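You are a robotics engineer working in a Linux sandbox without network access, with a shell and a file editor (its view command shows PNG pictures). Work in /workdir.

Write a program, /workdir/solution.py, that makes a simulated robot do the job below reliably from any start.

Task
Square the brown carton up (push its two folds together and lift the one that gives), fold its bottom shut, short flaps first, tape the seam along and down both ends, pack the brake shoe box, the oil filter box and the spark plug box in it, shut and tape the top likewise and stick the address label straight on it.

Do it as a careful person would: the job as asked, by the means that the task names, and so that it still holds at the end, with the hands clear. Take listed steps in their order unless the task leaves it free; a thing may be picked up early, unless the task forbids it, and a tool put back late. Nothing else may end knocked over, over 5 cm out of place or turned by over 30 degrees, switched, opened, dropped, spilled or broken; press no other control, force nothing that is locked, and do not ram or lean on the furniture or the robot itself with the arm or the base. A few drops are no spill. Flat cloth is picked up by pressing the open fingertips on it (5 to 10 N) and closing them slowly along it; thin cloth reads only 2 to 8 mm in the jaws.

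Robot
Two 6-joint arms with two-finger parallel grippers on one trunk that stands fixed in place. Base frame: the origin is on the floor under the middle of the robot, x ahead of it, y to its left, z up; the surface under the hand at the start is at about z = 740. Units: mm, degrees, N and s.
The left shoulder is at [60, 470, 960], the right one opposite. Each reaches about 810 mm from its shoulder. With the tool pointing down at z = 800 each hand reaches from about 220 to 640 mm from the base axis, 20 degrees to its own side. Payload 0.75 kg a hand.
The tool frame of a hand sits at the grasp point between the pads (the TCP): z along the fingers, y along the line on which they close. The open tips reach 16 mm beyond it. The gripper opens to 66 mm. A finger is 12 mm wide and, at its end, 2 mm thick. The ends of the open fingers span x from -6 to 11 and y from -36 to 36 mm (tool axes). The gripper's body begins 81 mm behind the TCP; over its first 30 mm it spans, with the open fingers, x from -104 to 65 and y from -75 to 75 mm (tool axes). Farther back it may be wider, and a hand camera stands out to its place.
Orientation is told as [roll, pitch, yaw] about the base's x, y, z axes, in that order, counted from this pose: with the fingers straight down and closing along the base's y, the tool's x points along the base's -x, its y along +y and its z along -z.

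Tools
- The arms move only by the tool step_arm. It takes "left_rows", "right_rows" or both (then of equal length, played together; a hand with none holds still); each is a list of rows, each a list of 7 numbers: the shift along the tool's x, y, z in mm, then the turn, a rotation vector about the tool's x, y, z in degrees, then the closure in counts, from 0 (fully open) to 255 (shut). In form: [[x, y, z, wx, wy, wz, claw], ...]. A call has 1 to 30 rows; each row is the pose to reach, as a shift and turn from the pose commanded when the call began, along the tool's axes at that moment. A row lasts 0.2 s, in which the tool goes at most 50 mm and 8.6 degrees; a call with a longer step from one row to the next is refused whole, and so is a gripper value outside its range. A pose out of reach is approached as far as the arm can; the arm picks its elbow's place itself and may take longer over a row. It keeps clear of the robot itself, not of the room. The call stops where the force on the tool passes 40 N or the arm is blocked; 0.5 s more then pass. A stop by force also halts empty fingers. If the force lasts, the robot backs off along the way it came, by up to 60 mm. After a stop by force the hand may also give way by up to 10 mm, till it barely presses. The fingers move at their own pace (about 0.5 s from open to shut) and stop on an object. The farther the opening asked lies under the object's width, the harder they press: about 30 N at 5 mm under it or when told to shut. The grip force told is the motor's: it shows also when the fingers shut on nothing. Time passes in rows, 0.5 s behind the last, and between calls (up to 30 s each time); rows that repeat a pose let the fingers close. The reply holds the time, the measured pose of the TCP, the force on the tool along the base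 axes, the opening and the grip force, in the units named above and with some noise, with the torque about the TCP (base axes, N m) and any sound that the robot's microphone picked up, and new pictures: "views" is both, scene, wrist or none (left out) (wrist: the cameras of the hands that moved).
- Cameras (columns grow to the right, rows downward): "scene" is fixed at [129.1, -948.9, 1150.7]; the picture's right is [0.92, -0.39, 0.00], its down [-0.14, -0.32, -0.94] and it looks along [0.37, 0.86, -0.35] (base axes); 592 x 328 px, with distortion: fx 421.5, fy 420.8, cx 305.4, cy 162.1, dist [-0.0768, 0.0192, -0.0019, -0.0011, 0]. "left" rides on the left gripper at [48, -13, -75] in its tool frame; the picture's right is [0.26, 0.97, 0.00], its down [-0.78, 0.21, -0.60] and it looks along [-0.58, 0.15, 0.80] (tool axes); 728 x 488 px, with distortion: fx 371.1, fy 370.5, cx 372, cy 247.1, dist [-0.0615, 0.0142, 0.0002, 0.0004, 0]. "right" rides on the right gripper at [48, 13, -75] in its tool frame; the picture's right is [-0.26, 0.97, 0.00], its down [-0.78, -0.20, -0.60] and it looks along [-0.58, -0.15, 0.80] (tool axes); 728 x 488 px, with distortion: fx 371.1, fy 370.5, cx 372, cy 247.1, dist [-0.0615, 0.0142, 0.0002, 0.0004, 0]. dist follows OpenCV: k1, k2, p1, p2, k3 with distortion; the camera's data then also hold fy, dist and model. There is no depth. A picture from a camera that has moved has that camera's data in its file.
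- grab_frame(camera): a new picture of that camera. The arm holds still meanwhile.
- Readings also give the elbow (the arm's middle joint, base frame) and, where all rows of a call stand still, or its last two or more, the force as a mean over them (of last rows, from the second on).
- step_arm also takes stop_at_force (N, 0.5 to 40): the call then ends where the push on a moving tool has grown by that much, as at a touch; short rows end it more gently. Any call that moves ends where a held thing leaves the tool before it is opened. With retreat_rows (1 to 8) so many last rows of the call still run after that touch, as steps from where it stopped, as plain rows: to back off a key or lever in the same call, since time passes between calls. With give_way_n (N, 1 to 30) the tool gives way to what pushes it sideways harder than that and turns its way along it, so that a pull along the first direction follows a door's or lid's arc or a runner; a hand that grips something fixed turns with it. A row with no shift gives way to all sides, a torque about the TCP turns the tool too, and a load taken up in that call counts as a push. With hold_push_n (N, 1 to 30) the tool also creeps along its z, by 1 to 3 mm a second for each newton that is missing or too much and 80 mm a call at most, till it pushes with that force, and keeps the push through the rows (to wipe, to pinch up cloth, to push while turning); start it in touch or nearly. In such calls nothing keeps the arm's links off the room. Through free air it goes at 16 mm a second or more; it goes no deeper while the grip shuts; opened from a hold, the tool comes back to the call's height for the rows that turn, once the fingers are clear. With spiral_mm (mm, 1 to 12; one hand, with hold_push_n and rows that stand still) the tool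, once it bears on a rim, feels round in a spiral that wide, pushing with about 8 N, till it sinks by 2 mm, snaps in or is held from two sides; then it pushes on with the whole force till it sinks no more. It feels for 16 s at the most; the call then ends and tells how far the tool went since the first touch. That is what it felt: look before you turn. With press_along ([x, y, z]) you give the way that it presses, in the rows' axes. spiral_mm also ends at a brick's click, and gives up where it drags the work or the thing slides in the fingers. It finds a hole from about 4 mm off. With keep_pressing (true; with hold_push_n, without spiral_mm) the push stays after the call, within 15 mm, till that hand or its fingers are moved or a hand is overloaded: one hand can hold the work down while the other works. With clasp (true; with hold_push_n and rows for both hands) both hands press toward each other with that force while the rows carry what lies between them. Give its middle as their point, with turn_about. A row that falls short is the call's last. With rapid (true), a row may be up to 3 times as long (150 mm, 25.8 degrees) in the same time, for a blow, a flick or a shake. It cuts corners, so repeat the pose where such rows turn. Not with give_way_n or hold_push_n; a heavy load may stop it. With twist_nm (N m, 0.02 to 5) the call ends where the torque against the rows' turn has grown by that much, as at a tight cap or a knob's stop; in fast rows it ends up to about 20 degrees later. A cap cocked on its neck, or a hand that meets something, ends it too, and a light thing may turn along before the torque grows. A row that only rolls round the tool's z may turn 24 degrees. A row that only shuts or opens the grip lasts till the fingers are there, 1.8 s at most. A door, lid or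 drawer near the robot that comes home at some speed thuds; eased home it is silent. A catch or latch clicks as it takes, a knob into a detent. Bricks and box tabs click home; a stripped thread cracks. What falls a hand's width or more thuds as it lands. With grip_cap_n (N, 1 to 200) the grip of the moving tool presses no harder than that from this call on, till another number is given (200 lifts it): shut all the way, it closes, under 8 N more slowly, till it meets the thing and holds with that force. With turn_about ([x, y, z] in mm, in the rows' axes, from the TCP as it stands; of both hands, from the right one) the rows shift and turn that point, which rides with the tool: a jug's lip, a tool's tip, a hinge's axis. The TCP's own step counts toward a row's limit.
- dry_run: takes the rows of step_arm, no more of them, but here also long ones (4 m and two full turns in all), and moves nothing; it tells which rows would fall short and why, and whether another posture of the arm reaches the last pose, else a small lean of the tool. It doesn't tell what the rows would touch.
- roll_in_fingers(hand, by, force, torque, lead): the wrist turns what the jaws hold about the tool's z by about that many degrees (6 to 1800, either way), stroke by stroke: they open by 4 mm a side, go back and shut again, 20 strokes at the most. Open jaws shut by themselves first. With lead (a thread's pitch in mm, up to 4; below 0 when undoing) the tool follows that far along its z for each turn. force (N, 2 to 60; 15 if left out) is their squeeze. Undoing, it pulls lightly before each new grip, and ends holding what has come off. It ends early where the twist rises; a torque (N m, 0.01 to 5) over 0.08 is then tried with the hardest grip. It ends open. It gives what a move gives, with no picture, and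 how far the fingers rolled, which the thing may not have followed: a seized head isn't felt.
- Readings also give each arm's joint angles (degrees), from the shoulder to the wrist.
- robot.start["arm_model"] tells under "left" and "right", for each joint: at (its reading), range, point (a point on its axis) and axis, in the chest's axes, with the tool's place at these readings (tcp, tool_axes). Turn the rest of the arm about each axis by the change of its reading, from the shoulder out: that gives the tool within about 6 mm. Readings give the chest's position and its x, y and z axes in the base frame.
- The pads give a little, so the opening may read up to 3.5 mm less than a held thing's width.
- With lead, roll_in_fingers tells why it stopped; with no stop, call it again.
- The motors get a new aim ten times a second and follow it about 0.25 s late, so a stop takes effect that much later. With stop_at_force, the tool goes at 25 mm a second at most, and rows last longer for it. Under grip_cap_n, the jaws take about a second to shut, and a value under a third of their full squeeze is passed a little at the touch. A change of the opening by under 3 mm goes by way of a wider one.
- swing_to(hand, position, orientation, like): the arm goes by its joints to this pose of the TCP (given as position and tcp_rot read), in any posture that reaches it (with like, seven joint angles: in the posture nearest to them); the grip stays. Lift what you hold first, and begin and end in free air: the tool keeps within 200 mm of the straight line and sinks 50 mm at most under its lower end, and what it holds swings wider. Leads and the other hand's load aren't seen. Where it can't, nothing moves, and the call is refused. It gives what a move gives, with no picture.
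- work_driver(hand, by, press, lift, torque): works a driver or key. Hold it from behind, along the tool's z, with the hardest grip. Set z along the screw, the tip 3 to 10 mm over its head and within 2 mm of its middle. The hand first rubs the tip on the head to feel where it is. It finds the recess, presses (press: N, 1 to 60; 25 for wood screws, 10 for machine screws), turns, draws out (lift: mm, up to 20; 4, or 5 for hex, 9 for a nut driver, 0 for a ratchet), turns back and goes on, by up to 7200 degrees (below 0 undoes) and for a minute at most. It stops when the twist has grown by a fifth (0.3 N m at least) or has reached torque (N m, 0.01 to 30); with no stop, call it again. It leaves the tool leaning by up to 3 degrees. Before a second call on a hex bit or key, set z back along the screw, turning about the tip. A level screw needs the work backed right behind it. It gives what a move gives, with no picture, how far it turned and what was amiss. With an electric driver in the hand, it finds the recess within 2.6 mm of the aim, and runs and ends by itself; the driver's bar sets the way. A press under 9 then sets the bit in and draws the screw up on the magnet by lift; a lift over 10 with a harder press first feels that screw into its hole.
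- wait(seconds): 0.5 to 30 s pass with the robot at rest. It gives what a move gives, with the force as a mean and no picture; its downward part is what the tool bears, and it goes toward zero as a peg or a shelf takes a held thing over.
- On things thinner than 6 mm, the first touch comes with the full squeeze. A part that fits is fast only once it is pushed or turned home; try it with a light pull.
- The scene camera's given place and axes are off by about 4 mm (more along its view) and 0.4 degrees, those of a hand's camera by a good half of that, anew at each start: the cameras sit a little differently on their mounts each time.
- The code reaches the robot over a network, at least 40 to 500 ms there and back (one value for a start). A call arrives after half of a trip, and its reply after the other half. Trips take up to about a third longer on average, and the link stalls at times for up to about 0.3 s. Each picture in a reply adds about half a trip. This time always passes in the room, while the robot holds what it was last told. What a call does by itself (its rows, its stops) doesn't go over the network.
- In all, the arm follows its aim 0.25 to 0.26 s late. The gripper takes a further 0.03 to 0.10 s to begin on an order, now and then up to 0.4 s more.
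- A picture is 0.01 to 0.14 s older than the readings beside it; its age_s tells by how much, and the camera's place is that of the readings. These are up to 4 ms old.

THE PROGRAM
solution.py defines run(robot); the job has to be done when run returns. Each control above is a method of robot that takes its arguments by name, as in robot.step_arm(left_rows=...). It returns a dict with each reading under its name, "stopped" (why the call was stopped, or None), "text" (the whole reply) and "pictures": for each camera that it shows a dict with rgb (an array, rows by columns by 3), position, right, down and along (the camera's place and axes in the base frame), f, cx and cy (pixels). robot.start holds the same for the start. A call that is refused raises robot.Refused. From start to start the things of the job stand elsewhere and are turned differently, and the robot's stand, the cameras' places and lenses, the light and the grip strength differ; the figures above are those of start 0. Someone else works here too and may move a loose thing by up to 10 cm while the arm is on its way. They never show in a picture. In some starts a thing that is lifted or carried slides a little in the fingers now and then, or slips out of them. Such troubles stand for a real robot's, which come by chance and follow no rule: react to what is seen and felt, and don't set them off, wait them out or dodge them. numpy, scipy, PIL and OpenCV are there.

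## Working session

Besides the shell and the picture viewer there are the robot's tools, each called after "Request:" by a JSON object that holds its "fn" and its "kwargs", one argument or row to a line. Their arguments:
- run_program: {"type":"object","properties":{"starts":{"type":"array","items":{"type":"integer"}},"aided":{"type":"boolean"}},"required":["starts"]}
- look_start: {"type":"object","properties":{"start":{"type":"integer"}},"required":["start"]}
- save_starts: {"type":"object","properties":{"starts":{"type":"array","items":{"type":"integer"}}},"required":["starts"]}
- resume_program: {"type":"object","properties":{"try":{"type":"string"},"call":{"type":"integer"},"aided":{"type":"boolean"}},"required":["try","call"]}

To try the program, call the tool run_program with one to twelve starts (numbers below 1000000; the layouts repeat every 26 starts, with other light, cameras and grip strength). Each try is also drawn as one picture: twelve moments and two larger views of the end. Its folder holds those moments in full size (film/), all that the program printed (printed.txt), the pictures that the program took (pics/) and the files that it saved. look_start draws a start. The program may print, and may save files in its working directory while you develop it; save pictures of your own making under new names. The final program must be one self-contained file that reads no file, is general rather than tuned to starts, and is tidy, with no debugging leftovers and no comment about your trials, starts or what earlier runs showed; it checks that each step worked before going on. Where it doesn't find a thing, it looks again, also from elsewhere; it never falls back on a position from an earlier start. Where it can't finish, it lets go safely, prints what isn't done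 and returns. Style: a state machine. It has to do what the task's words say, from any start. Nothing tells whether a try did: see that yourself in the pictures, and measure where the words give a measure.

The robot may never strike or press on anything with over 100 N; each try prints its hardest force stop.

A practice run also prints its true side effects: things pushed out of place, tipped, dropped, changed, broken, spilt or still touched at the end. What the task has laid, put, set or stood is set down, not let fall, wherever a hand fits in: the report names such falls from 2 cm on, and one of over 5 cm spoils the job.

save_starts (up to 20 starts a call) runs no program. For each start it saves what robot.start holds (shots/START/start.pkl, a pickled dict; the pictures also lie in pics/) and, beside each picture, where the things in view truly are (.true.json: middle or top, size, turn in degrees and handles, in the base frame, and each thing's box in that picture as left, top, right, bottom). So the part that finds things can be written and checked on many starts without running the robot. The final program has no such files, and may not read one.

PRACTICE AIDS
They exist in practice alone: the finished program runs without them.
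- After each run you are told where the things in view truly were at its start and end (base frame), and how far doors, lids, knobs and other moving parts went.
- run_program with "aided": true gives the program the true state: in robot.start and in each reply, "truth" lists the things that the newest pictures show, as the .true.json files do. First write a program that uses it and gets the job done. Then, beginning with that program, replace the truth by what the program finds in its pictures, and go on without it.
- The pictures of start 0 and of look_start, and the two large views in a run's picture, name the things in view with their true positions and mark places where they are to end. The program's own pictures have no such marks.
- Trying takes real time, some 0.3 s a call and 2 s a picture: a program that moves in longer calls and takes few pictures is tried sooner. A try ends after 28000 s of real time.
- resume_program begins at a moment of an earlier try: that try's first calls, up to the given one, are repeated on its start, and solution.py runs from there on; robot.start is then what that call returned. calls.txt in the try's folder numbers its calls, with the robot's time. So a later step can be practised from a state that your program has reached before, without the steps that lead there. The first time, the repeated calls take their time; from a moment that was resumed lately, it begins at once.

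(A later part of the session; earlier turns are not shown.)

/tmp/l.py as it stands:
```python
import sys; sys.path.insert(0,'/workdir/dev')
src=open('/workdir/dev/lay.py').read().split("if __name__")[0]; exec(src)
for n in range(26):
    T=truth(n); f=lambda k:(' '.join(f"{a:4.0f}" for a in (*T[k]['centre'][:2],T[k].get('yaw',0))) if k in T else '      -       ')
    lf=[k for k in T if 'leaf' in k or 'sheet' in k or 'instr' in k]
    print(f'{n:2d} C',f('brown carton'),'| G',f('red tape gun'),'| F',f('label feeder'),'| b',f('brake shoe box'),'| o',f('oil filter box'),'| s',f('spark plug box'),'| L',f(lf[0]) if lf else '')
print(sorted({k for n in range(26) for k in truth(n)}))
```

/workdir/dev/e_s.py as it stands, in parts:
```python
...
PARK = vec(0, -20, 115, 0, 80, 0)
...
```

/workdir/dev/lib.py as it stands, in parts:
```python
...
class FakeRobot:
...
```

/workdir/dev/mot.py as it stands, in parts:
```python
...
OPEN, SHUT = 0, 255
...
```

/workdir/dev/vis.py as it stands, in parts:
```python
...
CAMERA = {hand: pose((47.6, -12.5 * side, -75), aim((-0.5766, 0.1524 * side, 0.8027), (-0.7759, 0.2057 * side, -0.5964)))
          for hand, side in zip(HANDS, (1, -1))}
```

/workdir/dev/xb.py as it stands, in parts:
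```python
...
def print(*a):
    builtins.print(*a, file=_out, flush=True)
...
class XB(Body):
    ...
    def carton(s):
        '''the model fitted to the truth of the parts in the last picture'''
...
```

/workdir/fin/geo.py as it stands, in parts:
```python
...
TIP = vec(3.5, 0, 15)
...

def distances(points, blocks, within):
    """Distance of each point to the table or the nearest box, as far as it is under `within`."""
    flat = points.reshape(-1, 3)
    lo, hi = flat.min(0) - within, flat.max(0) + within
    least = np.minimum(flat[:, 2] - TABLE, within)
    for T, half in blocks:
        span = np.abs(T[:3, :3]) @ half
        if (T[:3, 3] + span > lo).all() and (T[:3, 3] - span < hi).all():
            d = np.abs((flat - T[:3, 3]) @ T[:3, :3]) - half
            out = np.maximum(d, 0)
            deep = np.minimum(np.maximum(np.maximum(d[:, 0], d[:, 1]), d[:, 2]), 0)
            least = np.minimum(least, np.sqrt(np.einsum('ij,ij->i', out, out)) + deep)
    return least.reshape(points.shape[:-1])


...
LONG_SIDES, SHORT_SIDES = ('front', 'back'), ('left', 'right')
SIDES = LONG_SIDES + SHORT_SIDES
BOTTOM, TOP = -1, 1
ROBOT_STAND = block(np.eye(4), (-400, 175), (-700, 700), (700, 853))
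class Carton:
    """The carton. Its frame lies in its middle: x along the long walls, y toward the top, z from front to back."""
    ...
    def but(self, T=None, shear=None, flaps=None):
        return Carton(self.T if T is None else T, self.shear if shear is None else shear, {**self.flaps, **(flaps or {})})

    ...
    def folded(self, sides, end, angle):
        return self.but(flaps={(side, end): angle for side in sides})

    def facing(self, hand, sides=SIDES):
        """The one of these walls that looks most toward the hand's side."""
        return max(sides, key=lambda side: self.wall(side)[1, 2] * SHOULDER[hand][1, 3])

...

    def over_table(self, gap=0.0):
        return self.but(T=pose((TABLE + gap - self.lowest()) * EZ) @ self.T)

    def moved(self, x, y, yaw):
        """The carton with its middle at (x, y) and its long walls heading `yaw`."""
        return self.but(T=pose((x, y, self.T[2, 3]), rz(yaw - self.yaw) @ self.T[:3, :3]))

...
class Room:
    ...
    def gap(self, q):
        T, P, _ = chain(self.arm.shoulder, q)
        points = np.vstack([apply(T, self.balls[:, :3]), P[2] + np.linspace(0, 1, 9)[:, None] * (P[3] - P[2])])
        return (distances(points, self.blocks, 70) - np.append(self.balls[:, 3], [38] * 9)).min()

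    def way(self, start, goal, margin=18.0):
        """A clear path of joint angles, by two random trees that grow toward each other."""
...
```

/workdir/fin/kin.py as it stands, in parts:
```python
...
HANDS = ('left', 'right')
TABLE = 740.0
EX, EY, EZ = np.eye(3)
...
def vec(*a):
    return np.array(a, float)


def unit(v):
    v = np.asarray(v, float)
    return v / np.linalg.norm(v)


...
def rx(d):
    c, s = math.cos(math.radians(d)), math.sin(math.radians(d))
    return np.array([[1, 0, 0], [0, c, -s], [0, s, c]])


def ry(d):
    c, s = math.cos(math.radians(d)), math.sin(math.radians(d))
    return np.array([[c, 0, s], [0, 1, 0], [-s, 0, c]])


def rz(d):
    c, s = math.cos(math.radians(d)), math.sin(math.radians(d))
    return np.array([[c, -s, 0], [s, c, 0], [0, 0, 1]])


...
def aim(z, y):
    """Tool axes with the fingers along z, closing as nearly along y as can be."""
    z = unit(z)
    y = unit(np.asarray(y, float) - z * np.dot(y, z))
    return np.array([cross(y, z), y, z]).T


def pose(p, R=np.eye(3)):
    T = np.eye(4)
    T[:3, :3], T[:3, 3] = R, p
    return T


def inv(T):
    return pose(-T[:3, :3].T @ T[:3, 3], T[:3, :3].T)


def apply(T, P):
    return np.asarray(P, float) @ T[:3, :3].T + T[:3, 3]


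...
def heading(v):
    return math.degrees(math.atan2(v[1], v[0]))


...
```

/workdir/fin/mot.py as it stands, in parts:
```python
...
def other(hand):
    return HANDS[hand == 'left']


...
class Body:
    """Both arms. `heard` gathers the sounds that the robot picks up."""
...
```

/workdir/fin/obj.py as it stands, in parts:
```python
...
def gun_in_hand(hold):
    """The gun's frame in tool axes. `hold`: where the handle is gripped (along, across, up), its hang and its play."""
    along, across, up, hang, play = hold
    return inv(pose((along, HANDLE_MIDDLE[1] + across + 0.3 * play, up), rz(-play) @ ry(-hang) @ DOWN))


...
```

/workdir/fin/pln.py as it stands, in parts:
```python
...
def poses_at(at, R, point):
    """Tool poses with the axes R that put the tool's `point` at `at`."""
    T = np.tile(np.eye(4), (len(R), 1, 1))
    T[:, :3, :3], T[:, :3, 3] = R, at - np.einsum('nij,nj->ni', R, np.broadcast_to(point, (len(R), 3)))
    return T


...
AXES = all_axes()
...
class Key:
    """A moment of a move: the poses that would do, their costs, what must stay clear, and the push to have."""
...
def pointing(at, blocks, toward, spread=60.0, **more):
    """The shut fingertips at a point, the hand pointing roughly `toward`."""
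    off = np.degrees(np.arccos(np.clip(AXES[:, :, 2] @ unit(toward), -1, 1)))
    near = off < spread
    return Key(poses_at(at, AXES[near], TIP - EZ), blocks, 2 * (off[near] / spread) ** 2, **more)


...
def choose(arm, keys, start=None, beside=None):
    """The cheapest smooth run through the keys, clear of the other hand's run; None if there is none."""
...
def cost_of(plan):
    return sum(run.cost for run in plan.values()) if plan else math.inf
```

```bash
cd /workdir; python3 /tmp/l.py
```

```text
 0 C  451 -229  -75 | G       -        | F  555   13  -81 | b  408   72   19 | o  293  -15  180 | s  275  156  144 | L 
 1 C  496 -253 -109 | G  513 -665   18 | F  611  -24  -96 | b  485   39  107 | o  580  181   10 | s  405  -64    8 | L 
 2 C  340 -125  -90 | G  364 -526   10 | F  471  120  -90 | b  421  254  -86 | o  210  121   74 | s  336   25 -151 | L  729 -200  -90
 3 C  342 -106  -90 | G       -        | F  530  192  -63 | b  349  218   11 | o  322  329   47 | s  349  110  -30 | L 
 4 C  419 -138  -80 | G       -        | F       -        | b  257  340  179 | o  400  136 -180 | s  228   26  -51 | L 
 5 C  372 -103  -74 | G       -        | F  507  189  -81 | b  261  172  -42 | o  375  332 -121 | s  413   73 -168 | L  662 -126  -81
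 6 C  490  -75  -90 | G  514 -476   10 | F  621  170  -90 | b  463  193   47 | o  466  339  -93 | s  429   62  -11 | L 
 7 C  390  -25  -90 | G  414 -426   10 | F  521  220  -90 | b  325  225    0 | o  376  312  106 | s  283  136   77 | L 
 8 C  439  -42  -67 | G       -        | F  639  157 -105 | b  481  212   -7 | o  307  277   58 | s  381  118    8 | L 
 9 C  490 -125  -90 | G  514 -526   10 | F  621  120  -90 | b  433  308  -24 | o  582  229  -34 | s  440  102 -180 | L 
10 C  266 -115  -84 | G  352 -496   22 | F  546   83  -90 | b  324   99  -40 | o  389  241   60 | s  309  276  103 | L  656 -281  -96
11 C  440  -25  -90 | G  464 -426   10 | F  571  220  -90 | b  375  225    0 | o  446  360  148 | s  341  160  167 | L 
12 C  349  -24  -58 | G       -        | F       -        | b  284  284 -134 | o  418  360   -6 | s  259  156 -103 | L 
13 C  258 -171  -74 | G  436 -565   -8 | F  500   59  -94 | b  358  152   -7 | o  288  294   88 | s  385   19  100 | L  706 -226  -91
14 C  365  -26 -102 | G       -        | F  562  179  -72 | b  337  161  172 | o  440  224   -2 | s  275  310  129 | L 
15 C  390 -149  -83 | G       -        | F  632  149  -82 | b  396   89  -87 | o  465  244  -89 | s  504   20   77 | L 
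16 C  344 -156  -77 | G  416 -479   22 | F  556  112  -75 | b  369  233 -129 | o  412   20 -172 | s  264   49   17 | L 
17 C  417 -198 -105 | G       -        | F  471   70  -90 | b  275   75    0 | o  291  206   67 | s  259   -6  167 | L  729 -250  -90
18 C  407  -71  -72 | G       -        | F  636  119  -65 | b  404  360   72 | o  376  182  128 | s  482  124 -135 | L 
19 C  408  -44  -85 | G  437 -407   17 | F  515  207  -83 | b  401  340  -87 | o  269  347  -37 | s  337  188  -17 | L 
20 C  397 -103  -66 | G  550 -485    7 | F  643  100  -88 | b  475  146 -130 | o  341  168   57 | s  492  293  -27 | L 
21 C  385 -258    3 | G       -        | F  593    4  -71 | b  367  164   86 | o  456  120   29 | s  417  -15  -70 | L 
22 C  490 -125  -90 | G       -        | F  621  120  -90 | b  415  309    2 | o  403  202  -46 | s  491   28 -175 | L 
23 C  286 -221  -70 | G  381 -608  -11 | F  515   48  -90 | b  260  291  149 | o  365   51  113 | s  280  -35    0 | L  725 -296  -92
24 C  364 -185  -94 | G       -        | F  567   61  -82 | b  295  183   72 | o  419   84 -156 | s  411  174    6 | L  765 -147  -87
25 C  436 -156 -108 | G       -        | F  514  116  -69 | b  324  111  165 | o  452  238   82 | s  279   16  -29 | L 
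['address label', 'brake shoe box', 'brown carton', 'brown carton back bottom flap', 'brown carton back top flap', 'brown carton back wall', 'brown carton front bottom flap', 'brown carton front top flap', 'brown carton inside', 'brown carton left bottom flap', 'brown carton left top flap', 'brown carton left wall', 'brown carton right bottom flap', 'brown carton right top flap', 'brown carton right wall', 'label feeder', 'leaflet', 'oil filter box', 'red tape gun', 'spark plug box']
```

View /workdir/start0/pics/000_scene.png

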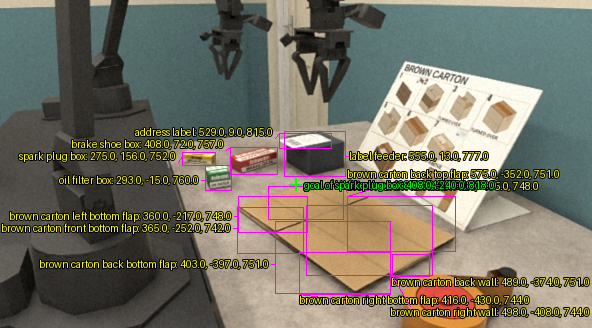

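```bash
cd /workdir; ls runs | tail -30; ls runs/050*; ls dev/*.sh; cat dev/o.sh dev/mk.sh dev/mont.py; cat dev/e_sq3.py | cut -c1-300; ls view
```

```text
033_start11
034_start11
035_start11
036_start11
037_start11
038_start11
039_start11
040_start11
041_start11
042_start11
043_start11
044_start11
045_start11
046_start11
047_start11
048_start11
049_start11
050_start11
051_start0
051_start1
051_start10
051_start12
051_start13
051_start17
051_start2
051_start20
051_start21
051_start22
051_start5
051_start6
calls.txt
film
film.png
log.pkl
out.txt
pics
printed.txt
solution.py
states.pkl
views.pkl
dev/mk.sh
dev/o.sh
#!/bin/bash
# print the last run's log, and montage of its pictures: o.sh [cols scale first last]
cd /workdir; R=$(ls -d runs/* | tail -1); date +%T; echo $R; grep -v '^ *$' $R/out.txt | cut -c1-260
python3 - "$@" <<'P'
exec(open('/workdir/dev/tools.py').read())
a=sys.argv[1:]; V=views()
if len(a)>2: V=[V[int(i)] for i in a[2:] if int(i)<len(V)]
ims=[cv2.resize(v.rgb[...,::-1],(728,int(728*v.h/v.w)),interpolation=cv2.INTER_CUBIC) for v in V]
if V: mont(ims,'/workdir/view/a.png',int(a[0]) if a else 3,float(a[1]) if a else 0.8,[f'#{v.call} {v.camera}' for v in V])
P
#!/bin/bash
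cd /workdir/dev; cat kin.py vis.py geo.py pln.py mot.py xb.py "$@" > ../solution.py; python3 -m py_compile ../solution.py
import sys, cv2, numpy as np
def mont(files, out, cols=3, scale=1.0, labels=None):
    ims=[]
    for i,f in enumerate(files):
        im=cv2.imread(f) if isinstance(f,str) else f
        if scale!=1: im=cv2.resize(im,None,fx=scale,fy=scale,interpolation=cv2.INTER_AREA if scale<1 else cv2.INTER_CUBIC)
        im=im.copy()
        lab=labels[i] if labels else (f[-34:] if isinstance(f,str) else str(i))
        cv2.putText(im,lab,(3,12),cv2.FONT_HERSHEY_SIMPLEX,0.42,(0,255,255),1,cv2.LINE_AA)
        ims.append(im)
    h=max(i.shape[0] for i in ims); w=max(i.shape[1] for i in ims)
    rows=(len(ims)+cols-1)//cols
    M=np.zeros((rows*h,cols*w,3),np.uint8)
    for i,im in enumerate(ims):
        M[(i//cols)*h:(i//cols)*h+im.shape[0],(i%cols)*w:(i%cols)*w+im.shape[1]]=im
    cv2.imwrite(out,M)
if __name__=='__main__':
    mont(sys.argv[4:],sys.argv[1],int(sys.argv[2]),float(sys.argv[3]))
def exp(b):
    b.sync()
    C = cframe(b); b.carton(); square(b, C)
a.png
b.png
c.png
fm_left.png
fm_right.png
```

```bash
cd /workdir/runs; for r in 037 043 044 045; do echo "== $r"; sed -n '/^def exp(b)/,$p' ${r}_start11/solution.py | grep -v '^CK' | cut -c1-240; done; echo; grep -v '^ *$' 044_start11/out.txt | cut -c1-170 | head -50
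```

```text
== 037
def exp(b):
    K = b.K; H = b.v['H']
    X = K.T[:3, 0]; top = K.T[2, 3] + 52.3
    def at(x, z, lean): return pose([0, 0, DZ['right']]) @ gunpose(vec(*(K.T[:3, 3] + x * X)[:2], top + z), X, lean) @ H
    def rep(t): b.show(t, ['right']); b.look(); return gunhold(b, look=False)
    b.move(right=[at(35, 50, 40), at(35, 50, 56)], speed=10, turn=3); b.settle('right'); H = rep('before'); b.v['H'] = H
    for x, z in ((35, 16), (35, 10), (35, 2), (50, 2), (65, 2), (80, 2), (95, 2)):
        b.move(right=at(x, z, 56), speed=4); rep(f'{x} {z}')
== 043
def exp(b):
    b.look(); K = b.carton(); H = gunhold(b, look=False); b.v['H'] = H
    X = K.T[:3, 0]; top = K.T[2, 3] + 52.3; c = K.T[:3, 3]; N = np.cross(EZ, X)
    def at(x, z, lean): return pose([0, 0, DZ['right']]) @ gunpose(vec(*(c + x * X)[:2], top + z), X, lean) @ H
    def rep(t): b.show(t); b.look(); b.carton(); return gunhold(b, look=False)
    P = put_tip(b, 'left', c - 112.5 * X + 25 * EZ, -X, 0, toward=X - EZ)
    b.move(right=[pose([0, 0, 40]) @ b.right.goal, at(150, 70, 50), at(45, 40, 58)], speed=12); b.settle('right'); H = rep('before'); b.v['H'] = H
    b.right.point = apply(inv(H), ROLLER)
    b.move(right=at(45, 25, 58), speed=6); b.settle('right'); H = rep('before'); b.v['H'] = H
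    b.move(right=at(45, 2, 58), speed=4); rep('touch')
    b.move(right=at(100, 2, 58), speed=4); rep('100')
    b.move(right=[at(113, 2, 60), at(119, -3, 62)], press=dict(left=3 * X), speed=2); rep('edge')
    for z in (-12, -30, -48):
        b.move(right=at(121, z, 62), press=dict(left=5 * X), speed=3); rep(f'{z}')
    b.move(right=at(128, -48, 62), press=dict(left=0 * X), speed=3); rep('eased')
    lift_tip(b, 'left', P)
    peek(b, c + 112 * X + 25 * EZ, X * .5 - N + .4 * EZ, more=gunblocks(b))
== 044
def exp(b):
    def rep(t):
        b.show(t); b.look(); b.carton(); b.v['H'] = gunhold(b, look=False); b.right.point = apply(inv(b.v['H']), ROLLER)
    b.v['H'] = gunhold(b); K = b.carton(); X = K.T[:3, 0]; N = np.cross(EZ, X)
    def at(x, z, lean): return gunpose(b.K.T[:3, 3] + x * X + (52.3 + z) * EZ, X, lean) @ b.v['H']
    b.right.point = apply(inv(b.v['H']), ROLLER)
    b.move(right=at(84, 13, 64), press=dict(right=-6 * EZ), speed=4); rep('start')
    b.move(right=at(108, 13, 64), speed=4); rep('108')
    for a in (20, 45, 70, 90):
        n = math.sin(math.radians(a)) * X + math.cos(math.radians(a)) * EZ
        b.move(right=at(113 + 12.5 * n @ X, 12.5 * n[2] - a / 30, 64), press=dict(right=-6 * n, left=(6 * n @ X + 0) * X), speed=3); rep(f'a{a}')
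    for z in (-12, -30, -48):
        b.move(right=at(125, z, 64), speed=3); rep(f'{z}')
    b.move(press=dict(left=0 * X, right=0 * X), speed=3); rep('eased')
    b.move(left=pose(-25 * X) @ b.left.goal, speed=8); c = b.K.T[:3, 3]
    peek(b, c + 112 * X + 25 * EZ, X * .7 - N + .2 * EZ, more=gunblocks(b))
== 045
def exp(b):
    def rep(t):
        b.show(t, ['right']); b.look(); b.carton(); b.v['H'] = gunhold(b, look=False); b.right.point = apply(inv(b.v['H']), ROLLER)
    b.v['H'] = gunhold(b); K = b.carton(); X = K.T[:3, 0]; N = np.cross(EZ, X)
    def at(x, z, lean): return gunpose(b.K.T[:3, 3] + x * X + (52.3 + z) * EZ, X, lean) @ b.v['H']
    b.move(press=dict(left=3 * X, right=-3 * X))
    for lean in (54, 46, 40, 34, 26):
        off = max(12, -26.6 * math.sin(math.radians(lean - 90 + 19.8)))
        b.move(right=at(113 + off, -50, lean), speed=4, turn=2); rep(f'lean {lean}')
    b.move(press=dict(left=0 * X, right=0 * X), speed=3); rep('eased')
    b.move(right=at(160, -50, 26), speed=4); rep('off')
    b.move(right=at(200, 80, 26), speed=8); rep('up')
    b.move(left=pose(-25 * X) @ b.left.goal, speed=8); c = b.K.T[:3, 3]
    peek(b, c + 112 * X + 25 * EZ, X * 1.2 - N + .2 * EZ, more=gunblocks(b), spread=25)

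     bB=89 fB=89 lB=90 rB=90 carton[377, -64, 866] y-126 t90
     gun beta 81 play 6.5 tcp [-100.7  -12.7   33.5] roller in K [ 83.4 -66.3   3.1]
     K [ 438.5 -109.7  866.3] X [-58. -81.  -0.] Y [  -0.    0. -100.] res 0.7
#201 start t=339 | l [512 -1 903] e[-3.8 -2.3 4.2] [-0.4 -0.2 -0.2] F[ 3 -2 -1] w0.0 | r [ 277 -345 1073] e[ 2.1 -0.6 1.1] [ 0.4 -0.3 -0.5] F[-3 -1 -1] w22.8
     K [ 438.5 -109.7  866.3] X [-58. -81.  -0.] Y [  -0.    0. -100.] res 0.7
     gun beta 81 play 6.5 tcp [-101.5  -11.3   34.1] roller in K [ 82.1 -66.4   2.6]
TXT heard: rip
#203 108 t=341 | l [512 -1 903] e[-3.7 -2.2 4.4] [-0.4 -0.2 -0.2] F[ 3 -3 -2] w0.0 | r [ 263 -365 1073] e[ 1.1 -0.5 0.2] [ 0.2 0.1 -0.3] F[4 0 4] w22.8
     K [ 438.3 -109.6  866.3] X [-58. -81.  -0.] Y [  -0.    0. -100.] res 0.7
     gun beta 81 play 6.3 tcp [-101.7  -11.8   33.5] roller in K [107.5 -65.3   3. ]
#205 a20 t=343 | l [510 -3 903] e[-5.9 -4.6 4.1] [-0.6 -0 -0.3] F[ 5 -2 -1] w0.0 | r [ 253 -373 1064] e[-2 -1.1 -6.9] [-0.8 1 0.1] F[2 1 0] w22.1
     bB=89 fB=89 lB=90 rB=90 carton[374, -67, 866] y-125 t90
     K [ 436.1 -112.3  866.3] X [-58. -81.   0.] Y [  -0.    0. -100.] res 0.5
     gun beta 81 play -2.5 tcp [-103.8  -13.6   33. ] roller in K [140.8 -23.7  -0.3]
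#207 a45 t=345 | l [504 -8 903] e[-12.1 -9 4.1] [-0.4 0.3 -1.1] F[-7 6 -1] w0.0 | r [ 248 -380 1062] e[-0.7 -0.6 -4.5] [-0.2 1.2 0.3] F[-1 -1 -1] w22.4
     bB=89 fB=89 lB=90 rB=90 carton[370, -71, 867] y-125 t90
     K [ 432.5 -116.   866.7] X [-58. -82.  -0.] Y [   0.    0. -100.] res 0.7
     gun beta 80 play -5.0 tcp [-104.1  -15.    33.4] roller in K [125.2 -44.3  -3.4]
#209 a70 t=347 | l [503 -9 903] e[-13 -10.5 4.4] [-0.3 0.1 -1.3] F[-4 7 -1] w0.0 | r [ 244 -386 1058] e[ 0.9 0.9 -2.6] [0.3 0.6 0.2] F[-1 -1 -2] w22.8
     bB=89 fB=89 lB=90 rB=90 carton[370, -73, 867] y-125 t90
     K [ 432.3 -117.8  866.8] X [-57. -82.  -0.] Y [   0.    0. -100.] res 0.6
     gun beta 81 play -6.4 tcp [-104.6  -15.3   32.9] roller in K [124.9 -46.6  -5.4]
TXT heard: rip
#211 a90 t=349 | l [503 -9 903] e[-12.8 -10.5 4.5] [-0.3 0.1 -1.2] F[-5 8 -0] w0.0 | r [ 242 -388 1052] e[ 0.4 1.1 -3 ] [0.2 0.6 0.5] F[-1 -2 -1] w22.8
     K [ 432.6 -118.1  866.9] X [-57. -82.  -0.] Y [   0.    0. -100.] res 0.6
     gun beta 80 play -6.5 tcp [-104.2  -16.3   33.4] roller in K [124.7 -46.7  -4.6]
#213 -12 t=351 | l [503 -9 903] e[-12.3 -10.5 4.5] [-0.3 -0 -1.1] F[ 0 4 -1] w0.0 | r [ 242 -389 1044] e[-0.4 0.9 -1.2] [0.3 0.4 0.4] F[-2 -4 0] w22.8
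     bB=89 fB=89 lB=90 rB=90 carton[371, -73, 867] y-125 t90
     K [ 433.2 -117.9  866.9] X [-57. -82.  -0.] Y [   0.    0. -100.] res 0.8
     gun beta 81 play -6.7 tcp [-104.3  -15.4   33. ] roller in K [125.6 -38.   -7.5]
TXT heard: rip
#215 -30 t=353 | l [504 -9 904] e[-12 -10.4 4.7] [-0.3 -0 -1.1] F[ 1 4 -2] w0.0 | r [ 242 -388 1027] e[-0.9 1.1 -1.4] [0.1 0.6 0.9] F[-2 -4 -0] w22.8
     K [ 433.5 -117.7  867. ] X [-57. -82.  -0.] Y [   0.    0. -100.] res 0.6
     gun beta 80 play -6.6 tcp [-104.3  -15.8   33.1] roller in K [125.2 -21.   -8.1]
TXT heard: rip
#217 -48 t=356 | l [504 -9 904] e[-11.8 -10.3 4.9] [-0.3 -0 -1.1] F[ 1 3 -1] w0.0 | r [ 243 -388 1009] e[ 0.2 1.4 -1.1] [-0 0.6 0.8] F[-4 -6 1] w22.8
     K [ 433.6 -117.6  867.2] X [-57. -82.  -1.] Y [   0.    1. -100.] res 0.5
     gun beta 81 play -6.5 tcp [-103.4  -16.4   33.2] roller in K [124.8  -4.2  -7.5]
#219 eased t=358 | l [512 -1 905] e[-4 -2 5.9] [-0.5 0.2 -0.3] F[-6 3 0] w0.0 | r [ 243 -388 1008] e[-0.4 1.5 -2.2] [0.1 0.5 0.9] F[-1 -1 -1] w22.8
     bB=89 fB=89 lB=90 rB=90 carton[371, -73, 866] y-125 t90
     K [ 433.8 -117.4  866.3] X [-57. -82.   0.] Y [  -0.   -0. -100.] res 0.7
     gun beta 81 play -5.9 tcp [-104.6  -15.7   32.6] roller in K [123.   -4.3  -8.5]
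peek 1.1114603791639954
     bB=89 fB=89 lB=90 rB=90 rW=89 carton[371, -73, 866] y-125 t90
```

```bash
cd /workdir/fin; python3 - <<'E'
import re
s=open('geo.py').read()
s=s.replace('''def distances(points, blocks, within):
    """Distance of each point to the table or the nearest box, as far as it is under `within`."""''','''def distances(points, blocks, within, floor=TABLE):
    """Distance of each point to the floor or the nearest box, as far as it is under `within`."""''').replace("flat[:, 2] - TABLE, within)","flat[:, 2] - floor, within)")
s=s.replace('''    def over_table(self''','''    def gap(self, blocks, within=60.0):
        """How far it is from these boxes and the robot's stand."""
        grid = np.array(list(itertools.product(np.linspace(-1, 1, 6), (-1, 0, 1), [0])))
        points = np.array([apply(T, grid * half) for T, half in self.blocks()])
        return distances(points, [*blocks, ROBOT_STAND], within, -np.inf).min()

    def over_table(self''')
open('geo.py','w').write(s)
s=open('kin.py').read()
s=s.replace('''def inv(T):''','''def raised(T, height):
    return pose(height * EZ) @ T


def inv(T):''')
open('kin.py','w').write(s)
E
cat > way.py <<'E'


def tip_at(at, z, y, point=TIP):
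    """The tool pose with the fingers along z, closing along y, and the tool's `point` at `at`."""
    R = aim(z, y)
    return pose(at - R @ point, R)


def leaning(R, about_x=(0,), about_y=(0,)):
    return np.array([R @ rx(a) @ ry(b) for a in about_x for b in about_y])


def one_finger(R, toward, width):
    """In tool axes, the tip of the finger that lies more `toward` a direction."""
    side = np.sign(R[:, :, 1] @ toward)
    return TIP - EZ + np.outer(side * (width / 2 + 1), EY)


def path_of(carton, x, y, turn, steps):
    """The carton at even steps of a shift to (x, y) and a turn."""
    return [carton.moved(*(carton.T[:2, 3] + s * (vec(x, y) - carton.T[:2, 3])), carton.yaw + s * turn)
            for s in np.linspace(0, 1, steps + 1)]


def seam(carton):
    """Frame in the middle of the carton's upper face: x along the seam toward the right hand's side, z up."""
    near = carton.wall(carton.facing('right', SHORT_SIDES))
    return pose(carton.T[:3, 3] + 52.3 * EZ, rz(heading(near[:3, 2])))


def gun_on(face, x, z, lean=64.0):
    """The gun's frame with its roller at (x, z) of the seam's frame and its handle leaning ahead."""
    return face @ pose((x, 0, z), aim(EY, -EX) @ np.diag([-1.0, 1.0, -1.0]) @ rz(lean)) @ pose(-ROLLER)


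def gun_tipped(home, pitch, height=0.0):
    """The gun at its place on the table, tipped up about its nose."""
    return home @ pose((150, 0, height), ry(pitch)) @ pose((-150, 0, 0))


PLAY, GRIPPED_AT, USUAL_HOLD = 6.5, -82.0, vec(-100, 0, 29, 84, -6.5)
STRADDLE, HOLD_AT, BRACE_PUSH = 24.0, -90.0, 6.0
CUT_LEANS = (54, 46, 40, 34, 26)


class Planner:
    """Finds the hands' runs for the steps of the job, round the boxes in `blocks`; each plan is None if there is none."""

    def __init__(self, arms, blocks):
        self.arm, self.blocks = arms, blocks

    def together(self, **keys):
        plan, beside = {}, None
        for hand in keys:
            plan[hand] = beside = choose(self.arm[hand], keys[hand], beside=beside)
            if not beside:
                return None
        return plan

    def passes(self, cartons, margin=8.0):
        need = min(margin, cartons[0].gap(self.blocks) - 1)
        return all(carton.gap(self.blocks) >= need for carton in cartons[1:])

    def viewpoint(self, hand, target, side, ranges, spread=35.0):
        """The hand's camera looks at the target from about that side."""
        along = (AXES @ CAMERA[hand][:3, :3] @ rx(14))[:, :, 2]
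        off = np.degrees(np.arccos(np.clip(along @ -unit(side), -1, 1)))
        near = off < spread
        poses = [poses_at(target - far * along[near], AXES[near], CAMERA[hand][:3, 3]) for far in ranges]
        cost = np.add.outer(np.arange(len(ranges)), 6 * (off[near] / spread) ** 2).ravel()
        return choose(self.arm[hand], [Key(np.concatenate(poses), self.blocks, cost, OPEN, False)])

    def drag(self, carton, x, y, turn, hands=HANDS):
        """Fingertips pressed on the flat carton draw it over the table."""
        path = path_of(carton, x, y, turn, 2 + int(abs(turn) / 15))
        if not self.passes(path):
            return None
        spots = [vec(a, b, 0) for a, b in ((-135, 0), (-100, 100), (-100, -100), (0, 110))]
        spot = max(spots, key=lambda p: unit(p) @ path[len(path) // 2].T[1, :3]) if len(hands) == 2 else 0 * EX
        keys = {}
        for hand in hands:
            at = [apply(k.T, (spot if hand == 'left' else -spot) + 3 * EZ) for k in path]
            pull = 2.3 * unit(at[-1] - at[0] + 1e-6) - 7 * EZ
            keys[hand] = [pointing(at[0] + 30 * EZ, self.blocks, -EZ, 50, touch=False), pointing(at[0], self.blocks, -EZ, 50, push=-7 * EZ),
                          *[pointing(p, self.blocks, -EZ, 50, push=pull) for p in at[1:]],
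                          pointing(at[-1] + 30 * EZ, self.blocks, -EZ, 50, touch=False)]
        return self.together(**keys)

    def square(self, carton):
        """The folds are pushed together, the right one is lifted, and the creases are bent on till the tube stays square."""
        C, hinge, flat = pose((*carton.wall('front')[:2, 3], TABLE), rz(carton.yaw)), vec(110, 0, 3.5), carton.shear < 15

        def key(sign, tilt, at, push=0.0):
            T = C @ tip_at(at, ry(-sign * tilt) @ -EZ, sign * EY, vec(-1.5, 0, 15))
            return Key(T, self.blocks, width=OPEN, push=sign * push * C[:3, 0])

        def left(tilt, x, z, push=0.0):
            return key(1, tilt, vec(x, 0, z), push)

        def right(angle, radius=140, inward=0, push=0.0):
            at = hinge + ry(-angle) @ vec(radius, 0, (radius - 150) / 4) - inward * EX
            return key(-1, min(32 + 0.4 * angle, 58), at, push)

        def diamond(angle):
            tipped = max(angle - 92, 0)
            return (key(1, 43 + tipped / 3, vec(110, 0, 5) + ry(tipped) @ vec(-222, 0, 0)), right(min(angle, 92)))

        if flat:
            pairs = [(left(25, -122, 30), key(-1, 32, vec(272, 0, 30))), (left(25, -119, 4.5), key(-1, 32, vec(269, 0, 8.7))),
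                     *[(left(25, -106, 4.5, 5), key(-1, 32, vec(256 - up * up / 300, 0, 8.7 + up), 5)) for up in (0, 20, 45)],
                     (left(25, -106, 4.5, 2.6), right(30, 150, 4, 2.6)), (left(35, -106, 5, 0.5), right(42, 148, 4, 0.5)),
                     (left(43, -109, 5), right(54, 142, 2))]
        else:
            pairs = [(left(43, -135, 30), right(max(carton.shear, 25), inward=-35)), (left(43, -113, 5), right(max(carton.shear, 25)))]
        pairs += [(left(43, -113, 5), right(angle)) for angle in (64, 75, 86) if angle > carton.shear]
        pairs += [diamond(angle) for angle in (92, 104, 116, 128, 138, 122, 106, 92)]
        pairs += [(left(43, -130, 6), key(-1, 58, vec(150, 0, 145))), (left(35, -150, 50), key(-1, 58, vec(165, 0, 170)))]
        opened = [carton.but(C @ pose(vec(0, 0, 3.5) + ry(-shear) @ vec(75, 0, 0)), shear) for shear in (30, 60, 90)]
        if min(k.gap(self.blocks) for k in opened) < 12:
            return None
        return self.together(left=[p[0] for p in pairs], right=[p[1] for p in pairs])

    def carry(self, path):
        """The carton is clasped between the open hands and goes through these poses."""
        if not self.passes(path):
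            return None
        sides = min((SHORT_SIDES, LONG_SIDES), key=lambda pair: abs(path[0].wall(pair[0])[2, 2] - path[-1].wall(pair[0])[2, 2])
                    + np.linalg.norm(path[0].wall(pair[0])[:3, 2] - path[-1].wall(pair[0])[:3, 2]))
        tilts = np.arange(-48, 49, 6)
        slant = np.tile(np.abs(np.sin(np.radians(tilts))), 2)
        best = None
        for line in (0, 1):
            def key(carton, side, off, push=0.0):
                wall = carton.wall(side)
                R = np.concatenate([leaning(aim(-wall[:3, 2], way * wall[:3, line]), about_y=tilts) for way in (1, -1)])
                poses = poses_at(wall[:3, 3] + np.outer(1.5 + off + 5 * slant, wall[:3, 2]), R, TIP)
                return Key(poses, self.blocks + carton.blocks(), 3 * slant ** 2, OPEN, off < 5, -push * wall[:3, 2])

            keys = {}
            for hand in HANDS:
                side = path[0].facing(hand, sides)
                keys[hand] = [key(path[0], side, 22), key(path[0], side, 0), *[key(k, side, 0, 6) for k in path],
                              key(path[-1], side, 0), key(path[-1], side, 22)]
            best = min(best, self.together(**keys), key=cost_of)
        return best

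    def slide(self, carton, x, y, turn):
        """Two fingertips on opposite walls move the standing carton over the table."""
        path = path_of(carton, x, y, turn, 1 + int(max(abs(turn) / 15, np.linalg.norm(vec(x, y) - carton.T[:2, 3]) / 40)))
        if not self.passes(path):
            return None

        def key(k, side, off, push=0.0):
            at, out = k.wall(side)[:3, 3] + 10 * EZ, k.wall(side)[:3, 2]
            return pointing(at + (1.5 + off) * out, self.blocks + k.blocks(), -out - 0.5 * EZ, touch=off < 5, push=-push * out)

        keys = {}
        for hand in HANDS:
            side = carton.moved(x, y, carton.yaw + turn / 2).facing(hand)
            keys[hand] = [key(carton, side, 20), key(carton, side, 2), *[key(k, side, 2, 4.5) for k in path],
                          key(path[-1], side, 2), key(path[-1], side, 20)]
        return self.together(**keys)

    def short_flaps(self, carton, end):
        """Each open hand folds a short flap in with one finger and pinches it against its wall, so that it stays down."""
        keys = {}
        for hand in HANDS:
            side = carton.facing(hand, SHORT_SIDES)
            wall, upright = carton.wall(side), carton.flap(side, end, 0)
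            R = np.concatenate([leaning(aim(-EZ, way * wall[:3, 2]), way * np.arange(0, 25, 6), range(-24, 25, 6)) for way in (1, -1)])

            def key(at, blocks, width=OPEN, straight=0, **more):
                poses = [poses_at(at + x * wall[:3, 0], R, one_finger(R, -wall[:3, 2], width)) for x in (-12, 0, 12)]
                cost = np.tile(straight * (R[:, :, 2] @ wall[:3, 2] / 0.2) ** 2, 3)
                return Key(np.concatenate(poses), self.blocks + blocks, cost, width, **more)

            def rest(angle):
                return carton.folded(SHORT_SIDES, end, angle).blocks((side, end))

            first = carton.flap(side, end, min(carton.flaps[side, end], 0))
            keys[hand] = [key(apply(first, (0, 54, 22)), carton.blocks(), touch=False), key(apply(first, (0, 54, 2.5)), rest(0))]
            for angle in (15, 35, 55, 75, 95):
                flap = carton.flap(side, end, angle)
                keys[hand].append(key(apply(flap, (0, 54, 2.5)), rest(angle), push=-3.5 * flap[:3, 2]))
            long_parts = [b for i, b in enumerate(carton.blocks()) if i < 6]
            keys[hand] += [key(apply(upright, (0, -34, -52)), rest(125), straight=2, push=-2 * EZ),
                           key(apply(upright, (0, -36, -16)), long_parts, 17, 4, push=-2 * EZ)]
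        return self.together(**keys)

    def holding(self, carton, height, push=0.0):
        """The left fingertips astride the seam at its far end, leaving room for the gun."""
        face = seam(carton)
        R = np.concatenate([rz(yaw) @ leaning(aim(-EZ, way * face[:3, 1]), about_y=range(-50, 51, 10)) for way in (1, -1) for yaw in (-12, 0, 12)])
        poses = poses_at(apply(face, (HOLD_AT, 0, height + 1)), R, TIP - EZ)
        blocks = self.blocks + carton.blocks() + GUN.at(gun_on(face, -55, 13)).blocks()
        return Key(poses, blocks, (R[:, :, 2] @ face[:3, 0] - 0.5) ** 2 * 8, STRADDLE, push=-push * EZ)

    def long_flaps(self, carton, end):
        """The hands fold the long flaps, the right one first; the left ends with a fingertip on each."""
        face, keys = seam(carton), {}
        sides = {hand: carton.facing(hand, LONG_SIDES) for hand in HANDS}
        angles = {hand: np.linspace(carton.flaps[sides[hand], end] - 3, 90, count) for hand, count in zip(HANDS, (7, 6))}
        angles['right'] = np.append(angles['right'], 90)
        stages = [carton.but(flaps={(sides[hand], end): angles[hand][i] for hand in HANDS}) for i in range(7)]

        def key(hand, stage, off, push=0.0):
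            flap, out = stage.flap(sides[hand], end), carton.wall(sides[hand])[:3, 2]
            blocks = self.blocks + (stage.blocks() if off > 5 else stage.blocks((sides[hand], end)))
            at = apply(flap, (0, 62, 1.5 + off)) + (HOLD_AT if hand == 'left' else HOLD_AT + 55) * face[:3, 0]
            how = dict(touch=off < 5, push=-push * flap[:3, 2])
            if hand == 'right':
                return pointing(at, blocks, -flap[:3, 2] - EZ - 0.6 * out - 0.6 * face[:3, 0], **how)
            upright = 90 - stage.flaps[sides[hand], end]
            rolls = np.linspace(0, min(upright, 55), 5)
            R = np.concatenate([leaning(aim(-flap[:3, 2], way * flap[:3, 1]), way * rolls, range(-50, 51, 10)) for way in (1, -1)])
            return Key(poses_at(at, R, one_finger(R, -flap[:3, 1], STRADDLE)), blocks, width=STRADDLE, **how)

        for hand in HANDS:
            keys[hand] = [key(hand, stages[0], 20), key(hand, stages[0], 1), *[key(hand, stage, 1, 4.5) for stage in stages[1:]]]
        keys['left'][-1] = self.holding(stages[-1], 0, 5)
        return self.together(**keys)

    def hold(self, carton):
        return self.together(left=[self.holding(carton, 25), self.holding(carton, 0), self.holding(carton, 0, 5)])

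    def brace(self, carton):
        """The left fingertips against the far wall."""
        face = seam(carton)
        return self.together(left=[pointing(apply(face, (-113.5 - off, 0, -27)), self.blocks + carton.blocks(), face[:3, 0] - EZ, touch=off < 5)
                                   for off in (25, 1)])

    def spread(self, carton):
        """The long top flaps are bent outward, to make room for the hand."""
        keys = {}
        for hand, along in zip(HANDS, (-1, 1)):
            side, ahead = carton.facing(hand, LONG_SIDES), along * seam(carton)[:3, 0]

            def key(angle, off, push=0.0, height=0.0):
                stage = carton.folded(LONG_SIDES, TOP, angle)
                flap = stage.flap(side, TOP)
                at = apply(flap, (0, 58, -1.5 - off)) + 25 * ahead + height * EZ
                return pointing(at, self.blocks + stage.blocks((side, TOP)), -EZ - 0.9 * ahead, 35, push=push * flap[:3, 2])

            first = max(carton.flaps[long, TOP] for long in LONG_SIDES)
            keys[hand] = [key(first, 16, height=50), key(first, 16), key(first, 1),
                          *[key(angle, 1, 4.5) for angle in np.linspace(first, -75, 5)[1:]], key(-50, 1), key(-30, 5, height=35)]
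        return self.together(**keys)

    def with_gun(self, gun, hold, blocks=(), push=(0, 0, 0)):
        return Key(gun @ inv(gun_in_hand(hold)), self.blocks + list(blocks), width=22, touch=False, push=push)

    def tape(self, carton, first, hold, start=None):
        """Tool poses of a strip, by stage. The gun hangs at one end of its play and is pressed at the other."""
        face, hanging = seam(carton), hold
        pressed = np.append(hold[:4], hold[4] + 2 * PLAY)
        down, inward = -6 * EZ, -face[:3, 0]
        stages = [(first, 45, 64, hanging, NO_PUSH), (first, 13, 64, hanging, NO_PUSH), (first, 13, 64, pressed, down),
                  (106, 13, 64, pressed, down), (106, 15, 64, hanging, NO_PUSH), (134, 8, 64, hanging, NO_PUSH),
                  (126, -6, 64, hanging, NO_PUSH), (125, -50, 64, hanging, BRACE_PUSH * inward)]
        stages += [(113 + max(12, -26.6 * math.sin(math.radians(lean - 70.2))), -50, lean, hanging, 3 * inward) for lean in CUT_LEANS]
        stages += [(160, -50, 26, hanging, NO_PUSH), (200, 80, 26, hanging, NO_PUSH)]
        run = choose(self.arm['right'], [self.with_gun(gun_on(face, x, z, lean), held, carton.blocks(), push)
                                         for x, z, lean, held, push in stages], start)
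        return run and {'right': run}
E
cat > /workdir/dev/t_map.py <<'E'
exec(open('/workdir/dev/lib.py').read()); exec(open('/workdir/fin/way.py').read())
B=Body(FakeRobot()); P=Planner(B.arm,[])
for a in B.arm.values(): a.q=PARK
def K(kind,x,y,yaw):
    if kind=='flat': return Carton(pose((x,y,746),rz(yaw)),2).over_table()
    if kind=='tube': return Carton(pose((x,y,746),rz(yaw)),90).over_table()
    if kind=='down': return Carton(pose((x,y,746),rz(yaw)@rx(-90)),90).over_table()
    if kind=='up': return Carton(pose((x,y,746),rz(yaw)@rx(90)),90).folded(SIDES,BOTTOM,90).over_table()
def table(name,f,yaws,xs=(300,370,440),ys=(-200,-130,-60,10)):
    t0=time.time(); print(name)
    for yaw in yaws: print(' ',yaw,' | '.join(' '.join(f'{min(cost_of(f(x,y,yaw)),999):4.0f}' for y in ys) for x in xs))
    print('  s/plan',round((time.time()-t0)/len(yaws)/len(xs)/len(ys),2))
if __name__=='__main__':
  table('square',lambda x,y,w:P.square(K('flat',x,y,w)),(-60,-75,-90,-105),(330,400,470),(-300,-230,-160,-90))
  table('short B',lambda x,y,w:P.short_flaps(K('down',x,y,w),BOTTOM),(-90,-115))
  table('long B',lambda x,y,w:P.long_flaps(K('down',x,y,w).folded(SHORT_SIDES,BOTTOM,88),BOTTOM),(-115,-135))
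  table('tape B',lambda x,y,w:P.tape(K('down',x,y,w).folded(SIDES,BOTTOM,90),-55,USUAL_HOLD),(-100,-115,-135,-150))
  table('tape T',lambda x,y,w:P.tape(K('up',x,y,w).folded(SIDES,TOP,90),-55,USUAL_HOLD),(-100,-115,-135,-150))
  print(gun_on(np.eye(4),0,0,0)[:3,:3], K('down',400,0,-90).T, K('up',400,0,-90).T[2,3], K('flat',400,0,-90).T[2,3])
E
python3 /workdir/dev/t_map.py
```

```text
square
  -60  999  999  999  999 |   64  999   89   47 |  999  999   95  999
  -75  999  999  999  999 |   40  999   45   35 |  999   19   22   21
  -90   16   18   20   18 |  999   11   12   12 |  999  999    8    8
  -105  999  999  999  999 |  999  999    8    9 |  999  999  999   17
  s/plan 0.06
short B
  -90   33   31   31   31 |   36   31   31   31 |  999   34   31   31
  -115   38   30   30   30 |  999   35   30   30 |  999   57   34   30
  s/plan 0.81
long B
  -115   11   11   12   16 |   21   12   13   17 |  999   22   15   20
  -135  999   15   20   12 |  999  999   14   11 |  999  999  999   24
  s/plan 0.88
tape B
  -100  999  999  999  999 |  999  999  999  999 |  999  999  999  999
  -115  999  999  999  999 |  999  999  999  999 |  999  999  999  999
  -135  999  999  999  999 |  999  999  999  999 |  999  999  999  999
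  -150  999  999  999  999 |  999  999  999  999 |  999  999  999  999
  s/plan 0.01
tape T
  -100  999  999  999  999 |  999  999  999  999 |  999  999  999  999
  -115  999  999  999  999 |  999  999  999  999 |  999  999  999  999
  -135  999  999  999  999 |  999  999  999  999 |  999  999  999  999
  -150  999  999  999  999 |  999  999  999  999 |  999  999  999  999
  s/plan 0.01
[[ 0. -1.  0.]
 [ 0.  0. -1.]
 [ 1.  0.  0.]] [[  0.    0.    1.  400. ]
 [ -1.    0.    0.    0. ]
 [  0.   -1.    0.  866.8]
 [  0.    0.    0.    1. ]] 792.3 746.1174622526876
```

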